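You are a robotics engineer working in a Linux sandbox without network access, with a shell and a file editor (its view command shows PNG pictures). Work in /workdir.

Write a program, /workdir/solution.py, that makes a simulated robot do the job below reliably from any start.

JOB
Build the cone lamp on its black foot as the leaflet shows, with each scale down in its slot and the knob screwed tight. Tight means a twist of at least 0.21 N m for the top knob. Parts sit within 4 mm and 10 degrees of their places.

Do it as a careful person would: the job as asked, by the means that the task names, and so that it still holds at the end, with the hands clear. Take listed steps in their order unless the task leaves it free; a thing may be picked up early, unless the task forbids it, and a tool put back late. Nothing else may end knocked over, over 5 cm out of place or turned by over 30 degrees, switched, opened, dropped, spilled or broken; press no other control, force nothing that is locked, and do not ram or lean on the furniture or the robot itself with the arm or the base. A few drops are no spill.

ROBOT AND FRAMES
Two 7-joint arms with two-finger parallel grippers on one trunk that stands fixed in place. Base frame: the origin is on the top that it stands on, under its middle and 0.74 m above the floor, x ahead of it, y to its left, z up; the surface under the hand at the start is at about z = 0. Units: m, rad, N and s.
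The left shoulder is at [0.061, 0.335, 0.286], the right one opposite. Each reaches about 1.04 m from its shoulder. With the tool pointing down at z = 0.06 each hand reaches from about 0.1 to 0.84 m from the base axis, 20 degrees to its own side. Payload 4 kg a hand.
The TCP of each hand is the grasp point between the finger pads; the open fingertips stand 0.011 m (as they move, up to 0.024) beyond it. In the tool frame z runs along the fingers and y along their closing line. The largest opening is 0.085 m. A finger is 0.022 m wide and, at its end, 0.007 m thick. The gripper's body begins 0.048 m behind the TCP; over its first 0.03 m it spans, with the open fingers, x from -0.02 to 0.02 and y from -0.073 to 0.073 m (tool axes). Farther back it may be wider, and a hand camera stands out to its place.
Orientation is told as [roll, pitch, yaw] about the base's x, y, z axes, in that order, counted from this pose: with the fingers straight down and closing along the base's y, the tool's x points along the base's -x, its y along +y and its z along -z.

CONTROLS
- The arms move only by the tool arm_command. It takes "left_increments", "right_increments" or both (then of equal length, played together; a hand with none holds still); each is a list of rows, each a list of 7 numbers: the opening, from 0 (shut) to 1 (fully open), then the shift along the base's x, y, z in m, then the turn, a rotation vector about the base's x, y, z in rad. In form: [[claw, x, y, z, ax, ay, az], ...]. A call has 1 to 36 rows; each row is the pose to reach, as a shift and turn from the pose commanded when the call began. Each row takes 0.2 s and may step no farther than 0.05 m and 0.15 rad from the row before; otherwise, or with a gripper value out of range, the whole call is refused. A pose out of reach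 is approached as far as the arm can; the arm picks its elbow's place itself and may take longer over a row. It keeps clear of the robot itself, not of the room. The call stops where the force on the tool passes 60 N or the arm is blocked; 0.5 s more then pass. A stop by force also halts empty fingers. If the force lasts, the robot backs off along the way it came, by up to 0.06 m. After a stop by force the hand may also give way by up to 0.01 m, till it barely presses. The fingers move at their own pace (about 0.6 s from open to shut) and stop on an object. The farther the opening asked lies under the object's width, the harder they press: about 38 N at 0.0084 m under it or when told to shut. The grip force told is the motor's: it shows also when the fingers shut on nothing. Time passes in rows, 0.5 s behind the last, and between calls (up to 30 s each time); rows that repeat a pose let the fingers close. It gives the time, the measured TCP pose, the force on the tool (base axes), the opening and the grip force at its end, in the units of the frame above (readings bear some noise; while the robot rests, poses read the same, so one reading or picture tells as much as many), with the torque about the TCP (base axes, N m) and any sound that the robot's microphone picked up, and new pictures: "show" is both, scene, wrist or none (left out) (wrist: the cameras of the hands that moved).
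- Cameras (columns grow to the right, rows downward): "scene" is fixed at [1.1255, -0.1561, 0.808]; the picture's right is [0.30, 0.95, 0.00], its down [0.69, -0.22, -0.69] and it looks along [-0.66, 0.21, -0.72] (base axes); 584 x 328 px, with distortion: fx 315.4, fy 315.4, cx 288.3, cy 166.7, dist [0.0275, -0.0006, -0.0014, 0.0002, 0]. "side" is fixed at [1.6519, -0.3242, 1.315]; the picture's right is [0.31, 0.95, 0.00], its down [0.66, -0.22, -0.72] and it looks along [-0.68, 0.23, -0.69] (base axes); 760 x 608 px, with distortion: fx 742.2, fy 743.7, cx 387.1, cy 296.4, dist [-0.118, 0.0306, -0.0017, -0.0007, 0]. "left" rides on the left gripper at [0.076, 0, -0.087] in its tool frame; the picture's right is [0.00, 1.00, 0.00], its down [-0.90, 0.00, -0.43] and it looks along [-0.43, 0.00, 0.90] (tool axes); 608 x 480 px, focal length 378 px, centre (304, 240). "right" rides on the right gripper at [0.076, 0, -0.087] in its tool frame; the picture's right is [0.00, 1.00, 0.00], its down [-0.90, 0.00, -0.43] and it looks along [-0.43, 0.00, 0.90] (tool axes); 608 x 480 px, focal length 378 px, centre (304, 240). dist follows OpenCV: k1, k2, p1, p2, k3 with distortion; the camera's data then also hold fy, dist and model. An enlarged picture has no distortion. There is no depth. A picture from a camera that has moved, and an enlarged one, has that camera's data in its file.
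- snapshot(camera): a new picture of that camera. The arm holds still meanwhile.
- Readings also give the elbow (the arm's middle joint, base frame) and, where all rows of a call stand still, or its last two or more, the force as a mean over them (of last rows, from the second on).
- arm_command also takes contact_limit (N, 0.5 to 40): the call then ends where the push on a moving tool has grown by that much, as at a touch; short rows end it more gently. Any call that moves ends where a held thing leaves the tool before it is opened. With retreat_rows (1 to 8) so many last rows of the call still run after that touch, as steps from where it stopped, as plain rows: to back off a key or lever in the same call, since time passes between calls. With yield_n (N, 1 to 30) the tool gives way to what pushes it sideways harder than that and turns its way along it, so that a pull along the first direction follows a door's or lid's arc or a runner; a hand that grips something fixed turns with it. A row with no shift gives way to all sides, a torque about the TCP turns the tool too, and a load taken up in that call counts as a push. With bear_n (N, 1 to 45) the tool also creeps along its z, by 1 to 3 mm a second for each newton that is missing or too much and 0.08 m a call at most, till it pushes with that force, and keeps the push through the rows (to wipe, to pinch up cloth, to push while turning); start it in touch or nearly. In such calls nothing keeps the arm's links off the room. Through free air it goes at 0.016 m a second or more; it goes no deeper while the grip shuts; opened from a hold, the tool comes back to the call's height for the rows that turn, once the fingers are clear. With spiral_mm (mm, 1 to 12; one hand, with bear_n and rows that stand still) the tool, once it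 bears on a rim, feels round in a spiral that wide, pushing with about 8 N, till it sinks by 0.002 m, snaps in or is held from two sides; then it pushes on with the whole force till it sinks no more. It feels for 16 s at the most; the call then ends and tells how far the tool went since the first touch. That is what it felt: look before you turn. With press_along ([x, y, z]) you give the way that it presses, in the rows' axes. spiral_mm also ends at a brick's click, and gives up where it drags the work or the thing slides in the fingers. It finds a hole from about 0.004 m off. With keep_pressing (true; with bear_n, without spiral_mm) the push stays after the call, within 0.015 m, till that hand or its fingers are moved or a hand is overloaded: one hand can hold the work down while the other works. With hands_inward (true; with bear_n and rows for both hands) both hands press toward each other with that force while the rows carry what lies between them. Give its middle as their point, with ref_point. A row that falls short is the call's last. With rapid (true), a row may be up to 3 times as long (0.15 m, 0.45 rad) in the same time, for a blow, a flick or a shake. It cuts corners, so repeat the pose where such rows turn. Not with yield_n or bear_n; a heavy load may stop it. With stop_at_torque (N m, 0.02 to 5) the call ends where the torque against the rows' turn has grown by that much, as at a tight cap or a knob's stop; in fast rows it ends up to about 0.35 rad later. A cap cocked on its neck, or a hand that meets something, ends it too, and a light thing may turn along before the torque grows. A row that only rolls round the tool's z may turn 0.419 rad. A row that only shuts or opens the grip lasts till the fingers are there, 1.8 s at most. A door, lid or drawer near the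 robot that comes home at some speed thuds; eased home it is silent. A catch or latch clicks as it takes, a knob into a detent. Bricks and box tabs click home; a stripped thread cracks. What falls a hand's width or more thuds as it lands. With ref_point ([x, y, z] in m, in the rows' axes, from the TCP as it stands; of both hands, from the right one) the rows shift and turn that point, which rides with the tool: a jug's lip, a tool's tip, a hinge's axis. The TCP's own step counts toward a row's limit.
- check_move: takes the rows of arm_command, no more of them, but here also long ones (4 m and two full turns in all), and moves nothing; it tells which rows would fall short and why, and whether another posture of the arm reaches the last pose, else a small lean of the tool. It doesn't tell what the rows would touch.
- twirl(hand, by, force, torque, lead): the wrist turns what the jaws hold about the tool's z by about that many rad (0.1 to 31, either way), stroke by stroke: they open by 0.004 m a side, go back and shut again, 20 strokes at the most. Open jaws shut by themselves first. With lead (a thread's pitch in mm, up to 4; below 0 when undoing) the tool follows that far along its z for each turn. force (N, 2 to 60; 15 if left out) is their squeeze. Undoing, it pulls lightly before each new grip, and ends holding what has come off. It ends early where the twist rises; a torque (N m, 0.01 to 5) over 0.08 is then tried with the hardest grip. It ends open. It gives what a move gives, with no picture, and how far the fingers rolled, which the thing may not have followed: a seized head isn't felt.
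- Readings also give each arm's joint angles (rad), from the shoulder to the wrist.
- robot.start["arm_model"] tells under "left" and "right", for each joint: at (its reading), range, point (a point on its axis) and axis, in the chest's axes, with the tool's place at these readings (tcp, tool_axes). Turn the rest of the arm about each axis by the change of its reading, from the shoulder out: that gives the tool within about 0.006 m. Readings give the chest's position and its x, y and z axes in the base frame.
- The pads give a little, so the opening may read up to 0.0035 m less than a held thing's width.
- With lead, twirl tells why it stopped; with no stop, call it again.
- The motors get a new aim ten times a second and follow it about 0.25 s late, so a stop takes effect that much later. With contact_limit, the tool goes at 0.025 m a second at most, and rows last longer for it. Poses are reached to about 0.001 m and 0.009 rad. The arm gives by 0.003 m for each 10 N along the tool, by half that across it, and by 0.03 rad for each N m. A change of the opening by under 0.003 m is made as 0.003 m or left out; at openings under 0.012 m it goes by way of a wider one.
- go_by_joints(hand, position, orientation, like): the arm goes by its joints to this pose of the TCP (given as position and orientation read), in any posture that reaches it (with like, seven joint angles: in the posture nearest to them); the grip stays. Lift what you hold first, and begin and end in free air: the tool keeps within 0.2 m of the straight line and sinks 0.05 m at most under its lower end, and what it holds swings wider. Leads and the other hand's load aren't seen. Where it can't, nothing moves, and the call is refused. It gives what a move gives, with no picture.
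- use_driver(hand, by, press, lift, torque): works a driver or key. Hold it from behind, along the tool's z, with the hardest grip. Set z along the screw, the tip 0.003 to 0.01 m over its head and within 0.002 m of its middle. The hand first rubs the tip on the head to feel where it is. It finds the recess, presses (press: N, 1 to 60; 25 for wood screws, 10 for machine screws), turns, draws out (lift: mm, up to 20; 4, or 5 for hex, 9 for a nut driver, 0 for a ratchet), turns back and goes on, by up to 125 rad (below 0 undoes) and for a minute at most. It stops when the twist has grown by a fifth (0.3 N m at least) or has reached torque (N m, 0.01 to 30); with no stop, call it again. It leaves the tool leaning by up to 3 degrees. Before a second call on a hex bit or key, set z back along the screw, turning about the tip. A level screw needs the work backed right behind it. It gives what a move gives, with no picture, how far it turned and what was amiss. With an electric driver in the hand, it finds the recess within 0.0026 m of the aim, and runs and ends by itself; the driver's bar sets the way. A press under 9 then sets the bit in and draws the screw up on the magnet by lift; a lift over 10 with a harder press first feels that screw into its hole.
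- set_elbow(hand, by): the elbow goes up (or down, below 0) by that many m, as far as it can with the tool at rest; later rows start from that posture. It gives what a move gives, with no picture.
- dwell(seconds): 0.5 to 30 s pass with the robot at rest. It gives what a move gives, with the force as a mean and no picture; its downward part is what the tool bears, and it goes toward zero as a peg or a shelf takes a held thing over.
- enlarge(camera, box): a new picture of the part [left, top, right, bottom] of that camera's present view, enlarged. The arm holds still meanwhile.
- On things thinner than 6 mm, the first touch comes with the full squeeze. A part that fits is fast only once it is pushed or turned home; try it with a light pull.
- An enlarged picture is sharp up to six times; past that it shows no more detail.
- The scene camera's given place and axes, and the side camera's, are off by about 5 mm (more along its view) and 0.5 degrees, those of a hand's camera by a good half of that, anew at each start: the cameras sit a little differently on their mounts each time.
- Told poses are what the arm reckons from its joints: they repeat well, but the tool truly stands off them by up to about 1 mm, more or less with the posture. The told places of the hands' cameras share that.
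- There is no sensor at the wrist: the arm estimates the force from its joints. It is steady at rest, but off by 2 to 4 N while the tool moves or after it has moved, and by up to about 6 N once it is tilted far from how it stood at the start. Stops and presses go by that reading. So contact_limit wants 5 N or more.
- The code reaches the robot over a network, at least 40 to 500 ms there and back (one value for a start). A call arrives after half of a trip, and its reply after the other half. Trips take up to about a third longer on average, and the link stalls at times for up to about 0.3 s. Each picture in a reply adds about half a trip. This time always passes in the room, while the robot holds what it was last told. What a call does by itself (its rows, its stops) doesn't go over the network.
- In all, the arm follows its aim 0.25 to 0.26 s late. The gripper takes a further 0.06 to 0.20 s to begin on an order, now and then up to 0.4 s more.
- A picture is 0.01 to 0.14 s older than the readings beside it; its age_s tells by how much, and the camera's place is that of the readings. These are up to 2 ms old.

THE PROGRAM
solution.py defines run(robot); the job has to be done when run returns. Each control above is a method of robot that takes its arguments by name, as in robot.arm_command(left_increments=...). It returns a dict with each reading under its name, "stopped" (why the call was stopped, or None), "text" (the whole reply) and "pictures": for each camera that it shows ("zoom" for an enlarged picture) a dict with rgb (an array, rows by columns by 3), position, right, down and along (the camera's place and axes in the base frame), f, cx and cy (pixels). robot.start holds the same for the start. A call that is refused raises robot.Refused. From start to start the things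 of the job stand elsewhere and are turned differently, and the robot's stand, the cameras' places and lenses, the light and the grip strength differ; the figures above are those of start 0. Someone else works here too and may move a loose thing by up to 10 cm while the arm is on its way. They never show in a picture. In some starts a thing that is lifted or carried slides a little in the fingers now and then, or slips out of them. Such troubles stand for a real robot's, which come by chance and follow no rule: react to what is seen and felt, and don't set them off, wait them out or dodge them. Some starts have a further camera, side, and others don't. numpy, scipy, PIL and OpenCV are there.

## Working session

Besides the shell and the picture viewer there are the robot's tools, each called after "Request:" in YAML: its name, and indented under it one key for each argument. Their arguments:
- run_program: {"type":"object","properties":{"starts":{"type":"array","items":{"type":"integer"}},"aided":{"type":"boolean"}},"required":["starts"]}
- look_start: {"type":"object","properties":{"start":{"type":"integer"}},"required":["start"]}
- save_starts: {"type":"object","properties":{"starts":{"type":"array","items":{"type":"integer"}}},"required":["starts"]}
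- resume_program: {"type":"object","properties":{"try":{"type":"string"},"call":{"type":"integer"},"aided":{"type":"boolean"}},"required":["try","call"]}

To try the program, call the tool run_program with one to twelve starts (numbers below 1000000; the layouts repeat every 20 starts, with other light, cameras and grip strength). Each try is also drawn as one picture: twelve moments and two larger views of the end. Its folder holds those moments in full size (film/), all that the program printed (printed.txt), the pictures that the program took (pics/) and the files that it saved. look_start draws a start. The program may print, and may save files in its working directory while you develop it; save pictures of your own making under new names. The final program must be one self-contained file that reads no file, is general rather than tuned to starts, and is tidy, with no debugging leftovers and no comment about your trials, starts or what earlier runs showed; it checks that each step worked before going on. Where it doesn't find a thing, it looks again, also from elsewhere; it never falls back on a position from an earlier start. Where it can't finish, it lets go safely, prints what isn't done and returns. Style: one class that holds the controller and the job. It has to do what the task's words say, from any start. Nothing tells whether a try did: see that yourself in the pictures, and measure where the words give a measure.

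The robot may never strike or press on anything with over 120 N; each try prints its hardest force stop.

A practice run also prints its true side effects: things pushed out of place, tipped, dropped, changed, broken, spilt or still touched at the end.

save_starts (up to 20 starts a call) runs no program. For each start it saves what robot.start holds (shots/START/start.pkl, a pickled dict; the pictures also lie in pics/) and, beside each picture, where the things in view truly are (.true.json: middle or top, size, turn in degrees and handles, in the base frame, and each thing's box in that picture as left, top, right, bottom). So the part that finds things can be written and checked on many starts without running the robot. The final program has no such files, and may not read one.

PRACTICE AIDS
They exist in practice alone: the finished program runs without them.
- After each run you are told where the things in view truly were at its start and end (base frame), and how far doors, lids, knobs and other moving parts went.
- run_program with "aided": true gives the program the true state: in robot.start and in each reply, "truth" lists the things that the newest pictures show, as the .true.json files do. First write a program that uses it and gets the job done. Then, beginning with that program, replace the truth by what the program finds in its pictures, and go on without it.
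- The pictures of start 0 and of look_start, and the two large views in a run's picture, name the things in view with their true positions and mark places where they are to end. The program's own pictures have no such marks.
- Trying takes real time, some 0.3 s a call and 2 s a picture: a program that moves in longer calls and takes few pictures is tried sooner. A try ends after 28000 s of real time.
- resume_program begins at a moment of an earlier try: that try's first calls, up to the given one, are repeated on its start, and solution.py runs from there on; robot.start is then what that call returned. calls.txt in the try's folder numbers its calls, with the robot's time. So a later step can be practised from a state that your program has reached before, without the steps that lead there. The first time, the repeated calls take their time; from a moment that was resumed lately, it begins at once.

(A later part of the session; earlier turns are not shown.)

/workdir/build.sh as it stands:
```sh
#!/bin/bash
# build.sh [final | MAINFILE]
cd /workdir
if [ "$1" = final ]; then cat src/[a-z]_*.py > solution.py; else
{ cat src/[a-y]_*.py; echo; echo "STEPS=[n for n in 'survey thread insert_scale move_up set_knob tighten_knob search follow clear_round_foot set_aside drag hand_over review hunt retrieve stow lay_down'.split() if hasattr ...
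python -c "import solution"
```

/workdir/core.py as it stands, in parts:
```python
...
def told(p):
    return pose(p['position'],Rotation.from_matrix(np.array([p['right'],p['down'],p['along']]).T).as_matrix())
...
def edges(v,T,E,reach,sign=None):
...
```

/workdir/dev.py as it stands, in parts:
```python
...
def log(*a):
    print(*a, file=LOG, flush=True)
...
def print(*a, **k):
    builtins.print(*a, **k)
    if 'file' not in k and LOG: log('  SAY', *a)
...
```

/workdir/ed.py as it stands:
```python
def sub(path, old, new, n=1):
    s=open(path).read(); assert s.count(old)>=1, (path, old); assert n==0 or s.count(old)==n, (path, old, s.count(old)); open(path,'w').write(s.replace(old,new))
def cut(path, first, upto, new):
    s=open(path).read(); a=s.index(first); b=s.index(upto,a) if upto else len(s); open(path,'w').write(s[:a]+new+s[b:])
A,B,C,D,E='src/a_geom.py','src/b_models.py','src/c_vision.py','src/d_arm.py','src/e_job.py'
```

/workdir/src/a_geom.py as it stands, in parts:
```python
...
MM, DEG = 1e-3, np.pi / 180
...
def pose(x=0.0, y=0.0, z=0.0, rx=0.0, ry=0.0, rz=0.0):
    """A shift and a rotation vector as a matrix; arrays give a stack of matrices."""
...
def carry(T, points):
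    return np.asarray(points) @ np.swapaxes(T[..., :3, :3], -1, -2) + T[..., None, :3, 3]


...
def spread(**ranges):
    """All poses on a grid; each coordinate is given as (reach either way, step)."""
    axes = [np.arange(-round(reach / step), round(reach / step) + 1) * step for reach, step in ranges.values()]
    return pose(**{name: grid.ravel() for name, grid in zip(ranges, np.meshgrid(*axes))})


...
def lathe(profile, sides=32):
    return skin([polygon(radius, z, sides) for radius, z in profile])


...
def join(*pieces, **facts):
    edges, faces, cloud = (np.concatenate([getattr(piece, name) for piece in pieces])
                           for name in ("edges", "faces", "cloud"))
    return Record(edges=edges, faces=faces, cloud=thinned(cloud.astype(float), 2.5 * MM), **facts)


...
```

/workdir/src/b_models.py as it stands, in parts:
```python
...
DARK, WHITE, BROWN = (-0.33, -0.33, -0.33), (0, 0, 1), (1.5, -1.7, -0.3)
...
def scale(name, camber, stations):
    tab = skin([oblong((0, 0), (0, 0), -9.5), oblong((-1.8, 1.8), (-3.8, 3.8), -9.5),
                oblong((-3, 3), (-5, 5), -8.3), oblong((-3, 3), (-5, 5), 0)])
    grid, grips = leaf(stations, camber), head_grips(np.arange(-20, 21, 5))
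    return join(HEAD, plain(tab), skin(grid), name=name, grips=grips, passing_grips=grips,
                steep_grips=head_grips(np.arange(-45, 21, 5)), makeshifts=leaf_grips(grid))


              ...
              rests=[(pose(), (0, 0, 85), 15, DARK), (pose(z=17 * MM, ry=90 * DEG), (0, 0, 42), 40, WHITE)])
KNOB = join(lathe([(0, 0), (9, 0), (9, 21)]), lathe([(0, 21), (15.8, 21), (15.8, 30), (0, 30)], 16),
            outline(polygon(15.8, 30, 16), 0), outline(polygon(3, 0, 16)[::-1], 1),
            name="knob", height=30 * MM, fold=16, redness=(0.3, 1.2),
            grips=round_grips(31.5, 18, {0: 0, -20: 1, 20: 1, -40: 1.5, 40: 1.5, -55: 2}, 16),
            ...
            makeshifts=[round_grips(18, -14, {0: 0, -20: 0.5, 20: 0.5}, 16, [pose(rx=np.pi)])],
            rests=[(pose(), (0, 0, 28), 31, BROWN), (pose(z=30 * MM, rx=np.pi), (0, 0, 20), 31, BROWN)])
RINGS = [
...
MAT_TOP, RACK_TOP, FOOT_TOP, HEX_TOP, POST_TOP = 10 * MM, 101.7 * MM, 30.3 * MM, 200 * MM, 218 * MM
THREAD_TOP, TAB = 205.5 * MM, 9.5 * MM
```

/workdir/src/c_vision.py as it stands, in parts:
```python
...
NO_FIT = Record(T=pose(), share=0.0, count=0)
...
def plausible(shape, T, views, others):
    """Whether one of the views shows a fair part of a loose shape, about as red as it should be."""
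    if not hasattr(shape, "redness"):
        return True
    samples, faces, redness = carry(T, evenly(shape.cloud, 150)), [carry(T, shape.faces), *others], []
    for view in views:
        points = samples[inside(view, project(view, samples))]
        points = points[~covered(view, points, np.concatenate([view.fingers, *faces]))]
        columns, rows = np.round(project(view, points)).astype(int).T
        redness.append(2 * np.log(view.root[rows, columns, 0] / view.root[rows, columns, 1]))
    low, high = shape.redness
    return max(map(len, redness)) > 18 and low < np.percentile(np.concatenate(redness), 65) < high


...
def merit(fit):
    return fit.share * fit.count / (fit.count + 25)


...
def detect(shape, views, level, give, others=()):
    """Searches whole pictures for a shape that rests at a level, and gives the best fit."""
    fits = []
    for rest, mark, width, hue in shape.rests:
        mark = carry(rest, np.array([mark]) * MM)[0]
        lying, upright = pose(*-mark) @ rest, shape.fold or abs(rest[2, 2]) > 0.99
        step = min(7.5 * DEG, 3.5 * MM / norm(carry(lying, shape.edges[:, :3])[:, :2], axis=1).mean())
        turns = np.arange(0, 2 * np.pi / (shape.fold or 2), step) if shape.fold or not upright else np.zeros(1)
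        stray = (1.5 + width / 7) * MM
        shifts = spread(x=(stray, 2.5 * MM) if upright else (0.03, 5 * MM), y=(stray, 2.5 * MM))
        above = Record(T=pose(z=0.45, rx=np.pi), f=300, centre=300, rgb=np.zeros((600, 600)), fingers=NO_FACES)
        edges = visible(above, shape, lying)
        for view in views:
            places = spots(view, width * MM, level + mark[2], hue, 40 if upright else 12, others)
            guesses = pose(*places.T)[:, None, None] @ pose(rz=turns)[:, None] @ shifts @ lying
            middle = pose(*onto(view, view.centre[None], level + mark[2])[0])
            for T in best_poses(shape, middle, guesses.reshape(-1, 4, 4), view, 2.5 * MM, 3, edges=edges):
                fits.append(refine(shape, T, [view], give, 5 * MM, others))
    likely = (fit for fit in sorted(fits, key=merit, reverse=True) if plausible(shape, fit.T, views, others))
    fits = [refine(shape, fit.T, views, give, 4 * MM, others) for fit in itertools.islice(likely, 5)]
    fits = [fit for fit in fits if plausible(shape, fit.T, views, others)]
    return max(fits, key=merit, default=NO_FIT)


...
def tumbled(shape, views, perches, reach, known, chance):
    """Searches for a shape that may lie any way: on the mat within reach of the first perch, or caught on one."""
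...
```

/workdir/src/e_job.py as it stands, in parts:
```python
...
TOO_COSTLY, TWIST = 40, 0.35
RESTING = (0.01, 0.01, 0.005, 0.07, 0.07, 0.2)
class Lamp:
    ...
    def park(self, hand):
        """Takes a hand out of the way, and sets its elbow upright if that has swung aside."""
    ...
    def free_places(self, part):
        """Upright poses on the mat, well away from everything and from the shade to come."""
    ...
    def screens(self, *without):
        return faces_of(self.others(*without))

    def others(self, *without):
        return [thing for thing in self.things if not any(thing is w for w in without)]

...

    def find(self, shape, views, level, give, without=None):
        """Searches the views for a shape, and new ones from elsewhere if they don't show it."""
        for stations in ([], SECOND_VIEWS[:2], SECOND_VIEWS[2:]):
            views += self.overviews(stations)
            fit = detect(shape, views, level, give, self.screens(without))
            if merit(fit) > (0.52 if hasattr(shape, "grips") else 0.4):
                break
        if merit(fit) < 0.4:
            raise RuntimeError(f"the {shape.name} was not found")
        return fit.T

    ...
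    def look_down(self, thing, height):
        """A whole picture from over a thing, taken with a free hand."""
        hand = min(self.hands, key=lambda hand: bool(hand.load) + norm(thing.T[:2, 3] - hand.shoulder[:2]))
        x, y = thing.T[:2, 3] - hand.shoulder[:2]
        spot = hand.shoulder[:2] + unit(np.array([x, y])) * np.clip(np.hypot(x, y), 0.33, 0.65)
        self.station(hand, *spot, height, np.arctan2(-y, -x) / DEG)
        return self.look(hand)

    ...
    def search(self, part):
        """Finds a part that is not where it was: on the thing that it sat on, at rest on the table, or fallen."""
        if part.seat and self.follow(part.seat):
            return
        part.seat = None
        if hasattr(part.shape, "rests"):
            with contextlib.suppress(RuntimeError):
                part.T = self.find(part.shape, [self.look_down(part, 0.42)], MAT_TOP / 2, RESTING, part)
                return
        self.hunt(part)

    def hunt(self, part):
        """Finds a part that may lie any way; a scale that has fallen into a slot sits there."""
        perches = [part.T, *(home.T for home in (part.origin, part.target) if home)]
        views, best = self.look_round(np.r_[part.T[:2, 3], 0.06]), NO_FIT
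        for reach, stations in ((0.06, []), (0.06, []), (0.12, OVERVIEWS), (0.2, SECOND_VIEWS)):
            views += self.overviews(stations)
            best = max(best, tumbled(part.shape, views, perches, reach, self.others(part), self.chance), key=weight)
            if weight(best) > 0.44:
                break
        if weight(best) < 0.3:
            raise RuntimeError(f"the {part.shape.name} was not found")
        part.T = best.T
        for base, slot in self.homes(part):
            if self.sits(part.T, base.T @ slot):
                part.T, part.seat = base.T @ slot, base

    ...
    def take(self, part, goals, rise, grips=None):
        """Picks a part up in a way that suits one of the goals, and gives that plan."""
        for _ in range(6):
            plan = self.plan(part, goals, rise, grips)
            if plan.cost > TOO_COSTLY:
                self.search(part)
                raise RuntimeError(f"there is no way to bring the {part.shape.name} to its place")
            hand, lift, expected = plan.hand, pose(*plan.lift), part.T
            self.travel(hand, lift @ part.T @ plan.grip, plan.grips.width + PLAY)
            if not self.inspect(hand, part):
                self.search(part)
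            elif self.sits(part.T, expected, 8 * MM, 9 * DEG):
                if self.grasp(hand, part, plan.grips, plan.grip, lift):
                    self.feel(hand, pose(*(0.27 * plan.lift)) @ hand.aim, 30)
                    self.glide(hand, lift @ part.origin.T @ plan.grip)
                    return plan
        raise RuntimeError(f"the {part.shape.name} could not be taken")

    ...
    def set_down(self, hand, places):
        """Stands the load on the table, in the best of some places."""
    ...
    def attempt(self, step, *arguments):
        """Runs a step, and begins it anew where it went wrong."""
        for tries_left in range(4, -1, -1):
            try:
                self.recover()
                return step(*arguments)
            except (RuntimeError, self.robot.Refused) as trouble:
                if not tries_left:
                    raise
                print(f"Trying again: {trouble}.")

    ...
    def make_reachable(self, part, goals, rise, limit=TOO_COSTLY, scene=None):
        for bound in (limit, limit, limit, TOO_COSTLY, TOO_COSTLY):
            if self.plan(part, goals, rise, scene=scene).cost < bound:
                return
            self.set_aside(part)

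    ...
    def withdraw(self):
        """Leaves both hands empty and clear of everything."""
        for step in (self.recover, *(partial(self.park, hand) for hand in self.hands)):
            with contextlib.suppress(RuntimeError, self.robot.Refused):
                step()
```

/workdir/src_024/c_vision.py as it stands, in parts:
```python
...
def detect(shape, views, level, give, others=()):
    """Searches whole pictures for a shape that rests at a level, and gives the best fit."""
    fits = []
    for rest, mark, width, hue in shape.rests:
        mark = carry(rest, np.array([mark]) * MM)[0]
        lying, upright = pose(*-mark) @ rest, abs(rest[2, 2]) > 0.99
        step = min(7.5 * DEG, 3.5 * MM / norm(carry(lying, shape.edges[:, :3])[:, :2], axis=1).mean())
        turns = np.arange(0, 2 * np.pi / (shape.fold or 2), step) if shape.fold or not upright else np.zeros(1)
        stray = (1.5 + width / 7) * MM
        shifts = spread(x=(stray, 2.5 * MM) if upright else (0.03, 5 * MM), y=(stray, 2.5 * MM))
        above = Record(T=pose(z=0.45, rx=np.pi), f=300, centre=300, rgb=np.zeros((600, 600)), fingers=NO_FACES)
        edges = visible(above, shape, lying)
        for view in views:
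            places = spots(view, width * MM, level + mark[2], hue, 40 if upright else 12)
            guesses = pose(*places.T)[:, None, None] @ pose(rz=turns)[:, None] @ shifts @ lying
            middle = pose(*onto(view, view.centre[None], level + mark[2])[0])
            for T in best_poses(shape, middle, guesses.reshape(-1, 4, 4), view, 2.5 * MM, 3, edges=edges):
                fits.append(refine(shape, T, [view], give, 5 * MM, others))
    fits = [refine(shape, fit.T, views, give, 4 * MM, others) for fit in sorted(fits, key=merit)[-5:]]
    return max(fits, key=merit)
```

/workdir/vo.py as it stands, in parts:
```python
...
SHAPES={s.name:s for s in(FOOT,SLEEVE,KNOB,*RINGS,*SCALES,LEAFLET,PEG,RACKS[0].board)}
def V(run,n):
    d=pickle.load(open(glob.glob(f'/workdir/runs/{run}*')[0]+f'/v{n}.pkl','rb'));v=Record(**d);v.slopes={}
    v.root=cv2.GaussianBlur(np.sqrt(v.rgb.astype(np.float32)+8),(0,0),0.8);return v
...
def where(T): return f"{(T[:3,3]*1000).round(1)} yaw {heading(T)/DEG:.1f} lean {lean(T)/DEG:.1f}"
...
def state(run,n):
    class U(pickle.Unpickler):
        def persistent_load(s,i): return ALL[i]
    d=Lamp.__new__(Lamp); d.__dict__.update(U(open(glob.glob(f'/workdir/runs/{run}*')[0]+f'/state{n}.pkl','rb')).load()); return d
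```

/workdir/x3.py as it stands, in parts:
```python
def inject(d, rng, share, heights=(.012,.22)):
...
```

View /workdir/v/a.png

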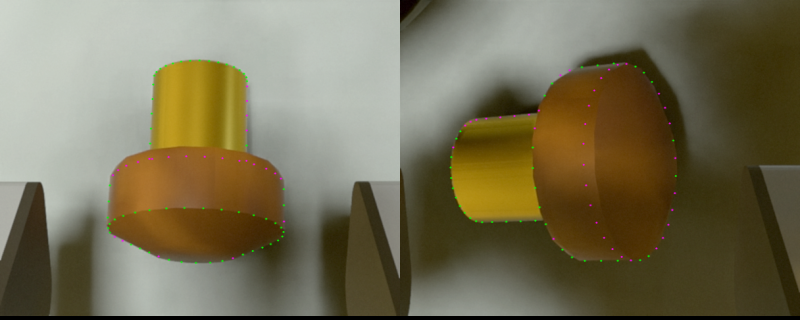

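```bash
cd /workdir && cp -r src src_036 && cat > e11.py <<'E'
from ed import *
sub(B,'''KNOB = join(lathe([(0, 0), (9, 0), (9, 21)]), lathe([(0, 21), (15.8, 21), (15.8, 30), (0, 30)], 16),''','''KNOB = join(lathe([(0, 0), (9, 0), (9, 21)]), lathe([(0, 21), (15.8, 21), (15.8, 30), (8, 34), (0, 34)], 16),''')
sub(B,'name="knob", height=30 * MM','name="knob", height=34 * MM')
sub(B,'''            rests=[(pose(), (0, 0, 28), 31, BROWN), (pose(z=30 * MM, rx=np.pi), (0, 0, 20), 31, BROWN)])''','''            rests=[(pose(), (0, 0, 28), 31, BROWN), (pose(z=34 * MM, rx=np.pi), (0, 0, 24), 31, BROWN),
                   (pose(z=8.5 * MM, ry=71 * DEG), (0, 0, 25), 26, BROWN)])''')
cut(C,'        lying, upright = pose(*-mark)','        above = Record','''        lying, upright = pose(*-mark) @ rest, abs(rest[2, 2]) > 0.99
        step = min(7.5 * DEG, 3.5 * MM / norm(carry(lying, shape.edges[:, :3])[:, :2], axis=1).mean())
        fold, stray = shape.fold if upright else 1, (1.5 + width / 7) * MM
        turns = np.arange(0, 2 * np.pi / fold, step) if fold else np.zeros(1)
        shifts = spread(x=(stray, 2.5 * MM) if upright else (shape.height / 3, shape.height / 17), y=(stray, 2.5 * MM))
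''')
sub(C,'''    """Whether one of the views shows a fair part of a loose shape, about as red as it should be."""''','''    """Whether a loose shape is above the table, and a view shows a fair part of it about as red as it should be."""''')
sub(C,'''    return max(map(len, redness)) > 18 and low < np.percentile(np.concatenate(redness), 65) < high''','''    return (samples[:, 2].min() > -6 * MM and max(map(len, redness)) > 18
            and low < np.percentile(np.concatenate(redness), 65) < high)''')
sub(E,'''        if merit(fit) < 0.4:
            raise RuntimeError(f"the {shape.name} was not found")''','''        if merit(fit) < (0.5 if without else 0.4):
            raise RuntimeError(f"the {shape.name} was not found")''')
sub(E,'for tries_left in range(4, -1, -1):','for tries_left in reversed(range(8)):')
E
python e11.py; cat > t24.py <<'E'
from vo import *
import re,time,multiprocessing as mp
def job(a):
    run,ns,name=a; vs=[V(run,n) for n in ns]
    n=min(int(f.split('state')[-1][:-4]) for f in glob.glob(f'runs/{run}/state*.pkl')); d=state(run,n)
    for v in vs: v.T=v.told@d.hands[v.hand=='right'].mount
    th=[(t.shape.name,t.T) for t in d.things] if ns[0]==1 else vs[0].things
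    old=[T for n,T in th if n==name][0]; t=time.process_time()
    f=detect(SHAPES[name],vs,MAT_TOP/2,RESTING,[carry(T,SHAPES[n].faces) for n,T in th if n!=name])
    c=(0,0,SHAPES[name].height/2); e=norm(carry(f.T,[c])-carry(old,[c]))*1000
    if ns[0]==1: return f'{run[-2:]}{name[0]}:{e:.0f}/{merit(f):.2f}/{time.process_time()-t:.0f}s '
    return f'\n{run} {ns} {where(f.T)} {merit(f):.2f}'
J=[(r.split('/')[1],[1,2,3,9,15],'knob') for r in sorted(glob.glob('runs/03[46]*')+glob.glob('runs/029_start1[459]'))]
J+=[(r,[1,2,3,9,15],'sleeve') for r in ('034_start41','034_start45','034_start58','036_start66','036_start67')]
J+=[(f'036_start{s}',list(range(a,b+1)),'knob') for s,a,b in ((64,45,45),(64,45,49),(64,65,65),(67,48,48),(69,63,63),(69,75,75),(69,75,77),(69,81,81),(70,42,42),(70,42,44),(70,48,48))]
with mp.Pool() as p: print(''.join(p.map(job,J,1)))
E
python t24.py
```

```text
14k:0/0.72/2s 15k:0/0.73/1s 19k:0/0.69/1s 41k:0/0.77/1s 43k:0/0.73/1s 45k:0/0.78/2s 48k:0/0.81/2s 49k:0/0.72/2s 51k:0/0.78/1s 53k:0/0.72/2s 56k:0/0.75/1s 57k:0/0.73/1s 58k:0/0.75/2s 60k:0/0.76/2s 62k:0/0.76/2s 64k:0/0.68/2s 66k:0/0.78/2s 67k:0/0.75/1s 69k:0/0.75/2s 70k:0/0.84/2s 72k:0/0.70/1s 41s:0/0.65/1s 45s:1/0.64/1s 58s:0/0.63/1s 66s:1/0.70/1s 67s:0/0.74/1s 
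036_start64 [45] [203.2 144.7  39.7] yaw 15.5 lean 178.1 0.29
036_start64 [45, 46, 47, 48, 49] [204.7 143.1  42.4] yaw 10.3 lean 176.6 0.34
036_start64 [65] [478.8 191.2  35.3] yaw -2.0 lean 178.9 0.73
036_start67 [48] [720.7  26.1  31.1] yaw 6.2 lean 179.6 0.78
036_start69 [63] [ 505.4 -103.4    9.8] yaw -20.2 lean 68.9 0.64
036_start69 [75] [549.7 -50.   14.4] yaw -152.7 lean 57.0 0.49
036_start69 [75, 76, 77] [549.6 -50.9   8.4] yaw -156.8 lean 55.1 0.42
036_start69 [81] [530.  -61.8  39.6] yaw 10.8 lean 178.1 0.23
036_start70 [42] [367.5 130.5  13.1] yaw 134.9 lean 70.9 0.34
036_start70 [42, 43, 44] [445.7 135.8  -0.2] yaw 15.7 lean 1.0 0.42
036_start70 [48] [444.4 138.5   9. ] yaw 10.2 lean 0.3 0.36
```

```bash
cd /workdir && cat > e12.py <<'E'
from ed import *
sub(E,'def find(self, shape, views, level, give, without=None):','def find(self, shape, views, level, give):')
sub(E,'detect(shape, views, level, give, self.screens(without))','detect(shape, views, level, give, self.screens())')
sub(E,'if merit(fit) < (0.5 if without else 0.4):','if merit(fit) < 0.4:')
sub(E,'''        part.seat = None
        if hasattr(part.shape, "rests"):
            with contextlib.suppress(RuntimeError):
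                part.T = self.find(part.shape, [self.look_down(part, 0.42)], MAT_TOP / 2, RESTING, part)
                return
        self.hunt(part)
''','''        part.seat = None
        fit = self.resting(part, [self.look_down(part, 0.42)]) if part.shape.rests else NO_FIT
        if merit(fit) > 0.58:
            part.T = fit.T
        else:
            self.hunt(part)

    def resting(self, part, views):
        return detect(part.shape, views, MAT_TOP / 2, RESTING, self.screens(part))
''')
sub(E,'''            best = max(best, tumbled(part.shape, views, perches, reach, self.others(part), self.chance), key=weight)
''','''            fallen = tumbled(part.shape, views, perches, reach, self.others(part), self.chance)
            best = max(best, fallen, self.resting(part, views), key=weight)
''')
sub(B,'''name=name, grips=grips, passing_grips=grips,
''','''name=name, rests=[], grips=grips, passing_grips=grips,
''')
sub(E,'''        for _ in range(6):
            plan = self.plan(part, goals, rise, grips)
            if plan.cost > TOO_COSTLY:
                self.search(part)
                raise''','''        for looks in range(6):
            plan = self.plan(part, goals, rise, grips)
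            if plan.cost > TOO_COSTLY:
                if not looks:
                    self.search(part)
                raise''')
E
python e12.py; sed -e '/^def MAIN/,$d' -e "s/first=part.origin is None.*/part.drops=getattr(part,'drops',0)+1; first=part is d.knob and part.drops==1/" x3.py > x6.py && cat >> x6.py <<'E'
def MAIN(d):
    global print
    print=lambda *a,**k: builtins.print(*a,**k) if 'file' in k else log('  SAY',*a)
    d.attempt(d.survey); d.attempt(d.clear_round_foot)
    for part in (d.sleeve,*d.rings): d.attempt(d.thread,part)
    inject(d,np.random.default_rng(int(abs(d.knob.T[0,3])*1e6)),1,(.08,.21))
    def again():
        places=d.foot.T @ pose(z=THREAD_TOP, rz=np.arange(16) * 22.5 * DEG)
        d.make_reachable(d.knob, places, .03); hand=d.take(d.knob, places, .03).hand; d.park(hand); d.set_down(hand,d.free_places(d.knob))
    try:
        for k in range(3):
            d.knob.drops=0; log('ROUND',k); d.attempt(again if k<2 else d.set_knob)
        d.attempt(d.tighten_knob)
    except RuntimeError as e:
        log('GIVEUP',e); builtins.print('giveup',k,e)
    d.withdraw()
E
./build.sh x6.py
```

```text
(no output)
```

Request:
run_program:
  starts: [64,67,69,70,71,74]

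```text
start 64: the program ran to its end; ended at 808 s after 341 calls; force stops 0; side effects: none; picture: runs/037_start64/film.png
truly, at the start (base frame, m): light sleeve middle [0.601, 0.028, 0.052], turned 135.0 degrees; large lamp ring middle [0.679, -0.038, 0.029], turned 123.0 degrees; large veneer scale middle [0.743, -0.135, 0.069], turned 135.0 degrees; large veneer scale middle [0.673, -0.206, 0.069], turned 135.0 degrees; large veneer scale middle [0.602, -0.277, 0.069], turned 135.0 degrees; large veneer scale middle [0.791, -0.183, 0.069], turned -45.0 degrees; large veneer scale middle [0.72, -0.253, 0.069], turned -45.0 degrees; large veneer scale middle [0.65, -0.324, 0.069], turned -45.0 degrees; medium lamp ring middle [0.52, -0.158, 0.027], turned -97.0 degrees; medium veneer scale middle [0.28, 0.328, 0.078], turned 135.0 degrees; medium veneer scale middle [0.209, 0.258, 0.078], turned 135.0 degrees; medium veneer scale middle [0.138, 0.187, 0.078], turned 135.0 degrees; medium veneer scale middle [0.335, 0.273, 0.078], turned -45.0 degrees; medium veneer scale middle [0.265, 0.202, 0.078], turned -45.0 degrees; medium veneer scale middle [0.194, 0.131, 0.078], turned -45.0 degrees; small lamp ring middle [0.565, 0.117, 0.014], turned -59.0 degrees
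truly, at the end (base frame, m): light sleeve middle [0.438, -0.028, 0.071], turned 123.0 degrees; large lamp ring middle [0.438, -0.028, 0.134], turned 75.0 degrees; large veneer scale middle [0.743, -0.135, 0.069], turned 135.0 degrees; large veneer scale middle [0.673, -0.206, 0.069], turned 135.0 degrees; large veneer scale middle [0.602, -0.277, 0.069], turned 135.0 degrees; large veneer scale middle [0.791, -0.183, 0.069], turned -45.0 degrees; large veneer scale middle [0.72, -0.254, 0.069], turned -45.0 degrees; large veneer scale middle [0.65, -0.324, 0.069], turned -45.0 degrees; medium lamp ring middle [0.438, -0.028, 0.171], turned -165.0 degrees; medium veneer scale middle [0.28, 0.328, 0.078], turned 135.0 degrees; medium veneer scale middle [0.209, 0.258, 0.078], turned 135.0 degrees; medium veneer scale middle [0.138, 0.187, 0.078], turned 135.0 degrees; medium veneer scale middle [0.335, 0.273, 0.078], turned -45.0 degrees; medium veneer scale middle [0.265, 0.202, 0.078], turned -45.0 degrees; medium veneer scale middle [0.194, 0.131, 0.078], turned -45.0 degrees; small lamp ring middle [0.439, -0.028, 0.194], turned 15.0 degrees

start 67: the program ran to its end; ended at 837 s after 384 calls; force stops 0; side effects: none; picture: runs/037_start67/film.png
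truly, at the start (base frame, m): light sleeve middle [0.479, 0.223, 0.052], turned -56.0 degrees; large lamp ring middle [0.625, -0.112, 0.029], turned -37.0 degrees; large veneer scale middle [0.743, -0.135, 0.069], turned 135.0 degrees; large veneer scale middle [0.673, -0.206, 0.069], turned 135.0 degrees; large veneer scale middle [0.602, -0.277, 0.069], turned 135.0 degrees; large veneer scale middle [0.791, -0.183, 0.069], turned -45.0 degrees; large veneer scale middle [0.72, -0.253, 0.069], turned -45.0 degrees; large veneer scale middle [0.65, -0.324, 0.069], turned -45.0 degrees; medium lamp ring middle [0.504, -0.189, 0.027], turned 150.0 degrees; medium veneer scale middle [0.28, 0.328, 0.078], turned 135.0 degrees; medium veneer scale middle [0.209, 0.258, 0.078], turned 135.0 degrees; medium veneer scale middle [0.138, 0.187, 0.078], turned 135.0 degrees; medium veneer scale middle [0.335, 0.273, 0.078], turned -45.0 degrees; medium veneer scale middle [0.265, 0.202, 0.078], turned -45.0 degrees; medium veneer scale middle [0.194, 0.131, 0.078], turned -45.0 degrees; small lamp ring middle [0.556, 0.055, 0.014], turned -167.0 degrees
truly, at the end (base frame, m): light sleeve middle [0.439, -0.028, 0.072], turned -60.0 degrees; large lamp ring middle [0.439, -0.028, 0.134], turned 15.0 degrees; large veneer scale middle [0.743, -0.135, 0.069], turned 135.0 degrees; large veneer scale middle [0.673, -0.206, 0.069], turned 135.0 degrees; large veneer scale middle [0.602, -0.277, 0.069], turned 135.0 degrees; large veneer scale middle [0.791, -0.183, 0.069], turned -45.0 degrees; large veneer scale middle [0.72, -0.253, 0.069], turned -45.0 degrees; large veneer scale middle [0.65, -0.324, 0.069], turned -45.0 degrees; medium lamp ring middle [0.439,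 -0.028, 0.172], turned 75.0 degrees; medium veneer scale middle [0.28, 0.328, 0.078], turned 135.0 degrees; medium veneer scale middle [0.209, 0.258, 0.078], turned 135.0 degrees; medium veneer scale middle [0.138, 0.187, 0.078], turned 135.0 degrees; medium veneer scale middle [0.335, 0.273, 0.078], turned -45.0 degrees; medium veneer scale middle [0.265, 0.202, 0.078], turned -45.0 degrees; medium veneer scale middle [0.194, 0.131, 0.078], turned -45.0 degrees; small lamp ring middle [0.439, -0.028, 0.194], turned 135.0 degrees
giveup 0 there is no way to bring the knob to its place

start 69: the program ran to its end; ended at 1308 s after 603 calls; force stops 0; side effects: none; picture: runs/037_start69/film.png
truly, at the start (base frame, m): light sleeve middle [0.468, 0.113, 0.052], turned 123.0 degrees; large lamp ring middle [0.653, -0.095, 0.029], turned -133.0 degrees; large veneer scale middle [0.743, -0.135, 0.069], turned 135.0 degrees; large veneer scale middle [0.673, -0.206, 0.069], turned 135.0 degrees; large veneer scale middle [0.602, -0.277, 0.069], turned 135.0 degrees; large veneer scale middle [0.791, -0.183, 0.069], turned -45.0 degrees; large veneer scale middle [0.72, -0.254, 0.069], turned -45.0 degrees; large veneer scale middle [0.65, -0.324, 0.069], turned -45.0 degrees; medium lamp ring middle [0.499, -0.18, 0.027], turned -86.0 degrees; medium veneer scale middle [0.28, 0.328, 0.078], turned 135.0 degrees; medium veneer scale middle [0.209, 0.258, 0.078], turned 135.0 degrees; medium veneer scale middle [0.138, 0.187, 0.078], turned 135.0 degrees; medium veneer scale middle [0.335, 0.273, 0.078], turned -45.0 degrees; medium veneer scale middle [0.265, 0.202, 0.078], turned -45.0 degrees; medium veneer scale middle [0.194, 0.131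, 0.078], turned -45.0 degrees; small lamp ring middle [0.548, 0.069, 0.014], turned 135.0 degrees
truly, at the end (base frame, m): light sleeve middle [0.439, -0.029, 0.072], turned 135.0 degrees; large lamp ring middle [0.438, -0.028, 0.134], turned -165.0 degrees; large veneer scale middle [0.743, -0.135, 0.069], turned 135.0 degrees; large veneer scale middle [0.673, -0.206, 0.069], turned 135.0 degrees; large veneer scale middle [0.602, -0.277, 0.069], turned 135.0 degrees; large veneer scale middle [0.791, -0.183, 0.069], turned -45.0 degrees; large veneer scale middle [0.72, -0.254, 0.069], turned -45.0 degrees; large veneer scale middle [0.65, -0.324, 0.069], turned -45.0 degrees; medium lamp ring middle [0.439, -0.028, 0.172], turned -165.0 degrees; medium veneer scale middle [0.28, 0.328, 0.078], turned 135.0 degrees; medium veneer scale middle [0.209, 0.258, 0.078], turned 135.0 degrees; medium veneer scale middle [0.138, 0.187, 0.078], turned 135.0 degrees; medium veneer scale middle [0.335, 0.273, 0.078], turned -45.0 degrees; medium veneer scale middle [0.265, 0.202, 0.078], turned -45.0 degrees; medium veneer scale middle [0.194, 0.131, 0.078], turned -45.0 degrees; small lamp ring middle [0.439, -0.028, 0.194], turned 135.0 degrees
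giveup 2 there is no way to bring the knob to its place

start 70: the program ran to its end; ended at 977 s after 410 calls; force stops 0; side effects: none; picture: runs/037_start70/film.png
truly, at the start (base frame, m): light sleeve middle [0.543, 0.033, 0.052], turned 27.0 degrees; large lamp ring middle [0.651, -0.064, 0.029], turned 135.0 degrees; large veneer scale middle [0.743, -0.135, 0.069], turned 135.0 degrees; large veneer scale middle [0.673, -0.206, 0.069], turned 135.0 degrees; large veneer scale middle [0.602, -0.277, 0.069], turned 135.0 degrees; large veneer scale middle [0.791, -0.183, 0.069], turned -45.0 degrees; large veneer scale middle [0.72, -0.253, 0.069], turned -45.0 degrees; large veneer scale middle [0.65, -0.324, 0.069], turned -45.0 degrees; medium lamp ring middle [0.511, -0.172, 0.027], turned 36.0 degrees; medium veneer scale middle [0.28, 0.328, 0.078], turned 135.0 degrees; medium veneer scale middle [0.209, 0.258, 0.078], turned 135.0 degrees; medium veneer scale middle [0.138, 0.187, 0.078], turned 135.0 degrees; medium veneer scale middle [0.335, 0.273, 0.078], turned -45.0 degrees; medium veneer scale middle [0.265, 0.202, 0.078], turned -45.0 degrees; medium veneer scale middle [0.194, 0.131, 0.078], turned -45.0 degrees; small lamp ring middle [0.602, 0.124, 0.011], turned 139.0 degrees
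truly, at the end (base frame, m): light sleeve middle [0.438, -0.028, 0.071], turned 11.0 degrees; large lamp ring middle [0.438, -0.028, 0.134], turned -173.0 degrees; large veneer scale middle [0.743, -0.135, 0.069], turned 135.0 degrees; large veneer scale middle [0.673, -0.206, 0.069], turned 135.0 degrees; large veneer scale middle [0.602, -0.277, 0.069], turned 135.0 degrees; large veneer scale middle [0.791, -0.183, 0.069], turned -45.0 degrees; large veneer scale middle [0.72, -0.253, 0.069], turned -45.0 degrees; large veneer scale middle [0.65, -0.324, 0.069], turned -45.0 degrees; medium lamp ring middle [0.438, -0.028, 0.171], turned 127.0 degrees; medium veneer scale middle [0.28, 0.328, 0.078], turned 135.0 degrees; medium veneer scale middle [0.209, 0.258, 0.078], turned 135.0 degrees; medium veneer scale middle [0.138, 0.187, 0.078], turned 135.0 degrees; medium veneer scale middle [0.335, 0.273, 0.078], turned -45.0 degrees; medium veneer scale middle [0.265, 0.202, 0.078], turned -45.0 degrees; medium veneer scale middle [0.194, 0.131, 0.078], turned -45.0 degrees; small lamp ring middle [0.438, -0.028, 0.194], turned 127.0 degrees

start 71: the program ran to its end; ended at 721 s after 295 calls; force stops 0; side effects: none; picture: runs/037_start71/film.png
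truly, at the start (base frame, m): light sleeve middle [0.564, -0.01, 0.052], turned -106.0 degrees; large lamp ring middle [0.651, -0.064, 0.029], turned 135.0 degrees; large veneer scale middle [0.743, -0.135, 0.069], turned 135.0 degrees; large veneer scale middle [0.673, -0.206, 0.069], turned 135.0 degrees; large veneer scale middle [0.602, -0.277, 0.069], turned 135.0 degrees; large veneer scale middle [0.791, -0.183, 0.069], turned -45.0 degrees; large veneer scale middle [0.72, -0.253, 0.069], turned -45.0 degrees; large veneer scale middle [0.65, -0.324, 0.069], turned -45.0 degrees; medium lamp ring middle [0.516, -0.216, 0.027], turned 140.0 degrees; medium veneer scale middle [0.28, 0.328, 0.078], turned 135.0 degrees; medium veneer scale middle [0.209, 0.258, 0.078], turned 135.0 degrees; medium veneer scale middle [0.138, 0.187, 0.078], turned 135.0 degrees; medium veneer scale middle [0.335, 0.273, 0.078], turned -45.0 degrees; medium veneer scale middle [0.265, 0.202, 0.078], turned -45.0 degrees; medium veneer scale middle [0.194, 0.131, 0.078], turned -45.0 degrees; small lamp ring middle [0.6, 0.07, 0.014], turned -171.0 degrees
truly, at the end (base frame, m): light sleeve middle [0.439, -0.028, 0.071], turned -114.0 degrees; large lamp ring middle [0.438, -0.028, 0.134], turned -165.0 degrees; large veneer scale middle [0.743, -0.135, 0.069], turned 135.0 degrees; large veneer scale middle [0.673, -0.206, 0.069], turned 135.0 degrees; large veneer scale middle [0.602, -0.277, 0.069], turned 135.0 degrees; large veneer scale middle [0.791, -0.183, 0.069], turned -45.0 degrees; large veneer scale middle [0.72, -0.254, 0.069], turned -45.0 degrees; large veneer scale middle [0.65, -0.324, 0.069], turned -45.0 degrees; medium lamp ring middle [0.439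, -0.028, 0.171], turned -165.0 degrees; medium veneer scale middle [0.28, 0.328, 0.078], turned 135.0 degrees; medium veneer scale middle [0.209, 0.258, 0.078], turned 135.0 degrees; medium veneer scale middle [0.138, 0.187, 0.078], turned 135.0 degrees; medium veneer scale middle [0.335, 0.273, 0.078], turned -45.0 degrees; medium veneer scale middle [0.265, 0.202, 0.078], turned -45.0 degrees; medium veneer scale middle [0.194, 0.131, 0.078], turned -45.0 degrees; small lamp ring middle [0.439, -0.028, 0.194], turned -105.0 degrees

start 74: the program ran to its end; ended at 613 s after 273 calls; force stops 0; side effects: none; picture: runs/037_start74/film.png
truly, at the start (base frame, m): light sleeve middle [0.523, 0.031, 0.052], turned -94.0 degrees; large lamp ring middle [0.651, -0.064, 0.029], turned 135.0 degrees; large veneer scale middle [0.743, -0.135, 0.069], turned 135.0 degrees; large veneer scale middle [0.673, -0.206, 0.069], turned 135.0 degrees; large veneer scale middle [0.602, -0.277, 0.069], turned 135.0 degrees; large veneer scale middle [0.791, -0.183, 0.069], turned -45.0 degrees; large veneer scale middle [0.72, -0.253, 0.069], turned -45.0 degrees; large veneer scale middle [0.65, -0.324, 0.069], turned -45.0 degrees; medium lamp ring middle [0.53, -0.117, 0.027], turned -44.0 degrees; medium veneer scale middle [0.28, 0.328, 0.078], turned 135.0 degrees; medium veneer scale middle [0.209, 0.258, 0.078], turned 135.0 degrees; medium veneer scale middle [0.138, 0.187, 0.078], turned 135.0 degrees; medium veneer scale middle [0.335, 0.273, 0.078], turned -45.0 degrees; medium veneer scale middle [0.265, 0.202, 0.078], turned -45.0 degrees; medium veneer scale middle [0.194, 0.131, 0.078], turned -45.0 degrees; small lamp ring middle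 [0.614, 0.111, 0.011], turned -55.0 degrees
truly, at the end (base frame, m): light sleeve middle [0.439, -0.029, 0.072], turned -101.0 degrees; large lamp ring middle [0.439, -0.029, 0.134], turned -165.0 degrees; large veneer scale middle [0.743, -0.135, 0.069], turned 135.0 degrees; large veneer scale middle [0.673, -0.206, 0.069], turned 135.0 degrees; large veneer scale middle [0.602, -0.277, 0.069], turned 135.0 degrees; large veneer scale middle [0.791, -0.183, 0.069], turned -45.0 degrees; large veneer scale middle [0.72, -0.254, 0.069], turned -45.0 degrees; large veneer scale middle [0.65, -0.324, 0.069], turned -45.0 degrees; medium lamp ring middle [0.438, -0.029, 0.172], turned -105.0 degrees; medium veneer scale middle [0.28, 0.328, 0.078], turned 135.0 degrees; medium veneer scale middle [0.209, 0.258, 0.078], turned 135.0 degrees; medium veneer scale middle [0.138, 0.187, 0.078], turned 135.0 degrees; medium veneer scale middle [0.335, 0.273, 0.078], turned -45.0 degrees; medium veneer scale middle [0.265, 0.202, 0.078], turned -45.0 degrees; medium veneer scale middle [0.194, 0.131, 0.078], turned -45.0 degrees; small lamp ring middle [0.439, -0.029, 0.194], turned 15.0 degrees
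giveup 0 there is no way to bring the knob to its place
```

```bash
cd /workdir && ls runs | tail -20 && wc -l src/*.py
```

```text
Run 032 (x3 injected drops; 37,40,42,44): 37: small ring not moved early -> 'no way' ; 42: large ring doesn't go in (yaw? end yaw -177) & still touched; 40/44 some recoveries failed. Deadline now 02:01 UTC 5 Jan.
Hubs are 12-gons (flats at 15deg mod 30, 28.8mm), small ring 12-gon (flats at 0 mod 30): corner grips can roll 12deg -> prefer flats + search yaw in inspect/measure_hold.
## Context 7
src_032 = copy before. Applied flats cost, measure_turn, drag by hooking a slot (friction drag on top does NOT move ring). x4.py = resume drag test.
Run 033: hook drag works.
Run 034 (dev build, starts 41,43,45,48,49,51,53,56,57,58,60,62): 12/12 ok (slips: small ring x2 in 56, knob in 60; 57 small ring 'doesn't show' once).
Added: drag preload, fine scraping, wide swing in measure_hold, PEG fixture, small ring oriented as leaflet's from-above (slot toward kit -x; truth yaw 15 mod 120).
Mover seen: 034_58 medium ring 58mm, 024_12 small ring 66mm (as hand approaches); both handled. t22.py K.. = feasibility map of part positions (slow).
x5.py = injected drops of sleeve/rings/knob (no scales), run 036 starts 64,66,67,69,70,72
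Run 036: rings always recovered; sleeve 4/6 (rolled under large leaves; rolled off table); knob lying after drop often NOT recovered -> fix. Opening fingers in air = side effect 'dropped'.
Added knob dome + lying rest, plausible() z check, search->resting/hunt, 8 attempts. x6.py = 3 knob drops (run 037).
034_start51
034_start53
034_start56
034_start57
034_start58
034_start60
034_start62
035_start57
036_start64
036_start66
036_start67
036_start69
036_start70
036_start72
037_start64
037_start67
037_start69
037_start70
037_start71
037_start74
  171 src/a_geom.py
  184 src/b_models.py
  282 src/c_vision.py
   73 src/d_arm.py
  899 src/e_job.py
    5 src/z_run.py
 1614 total
```

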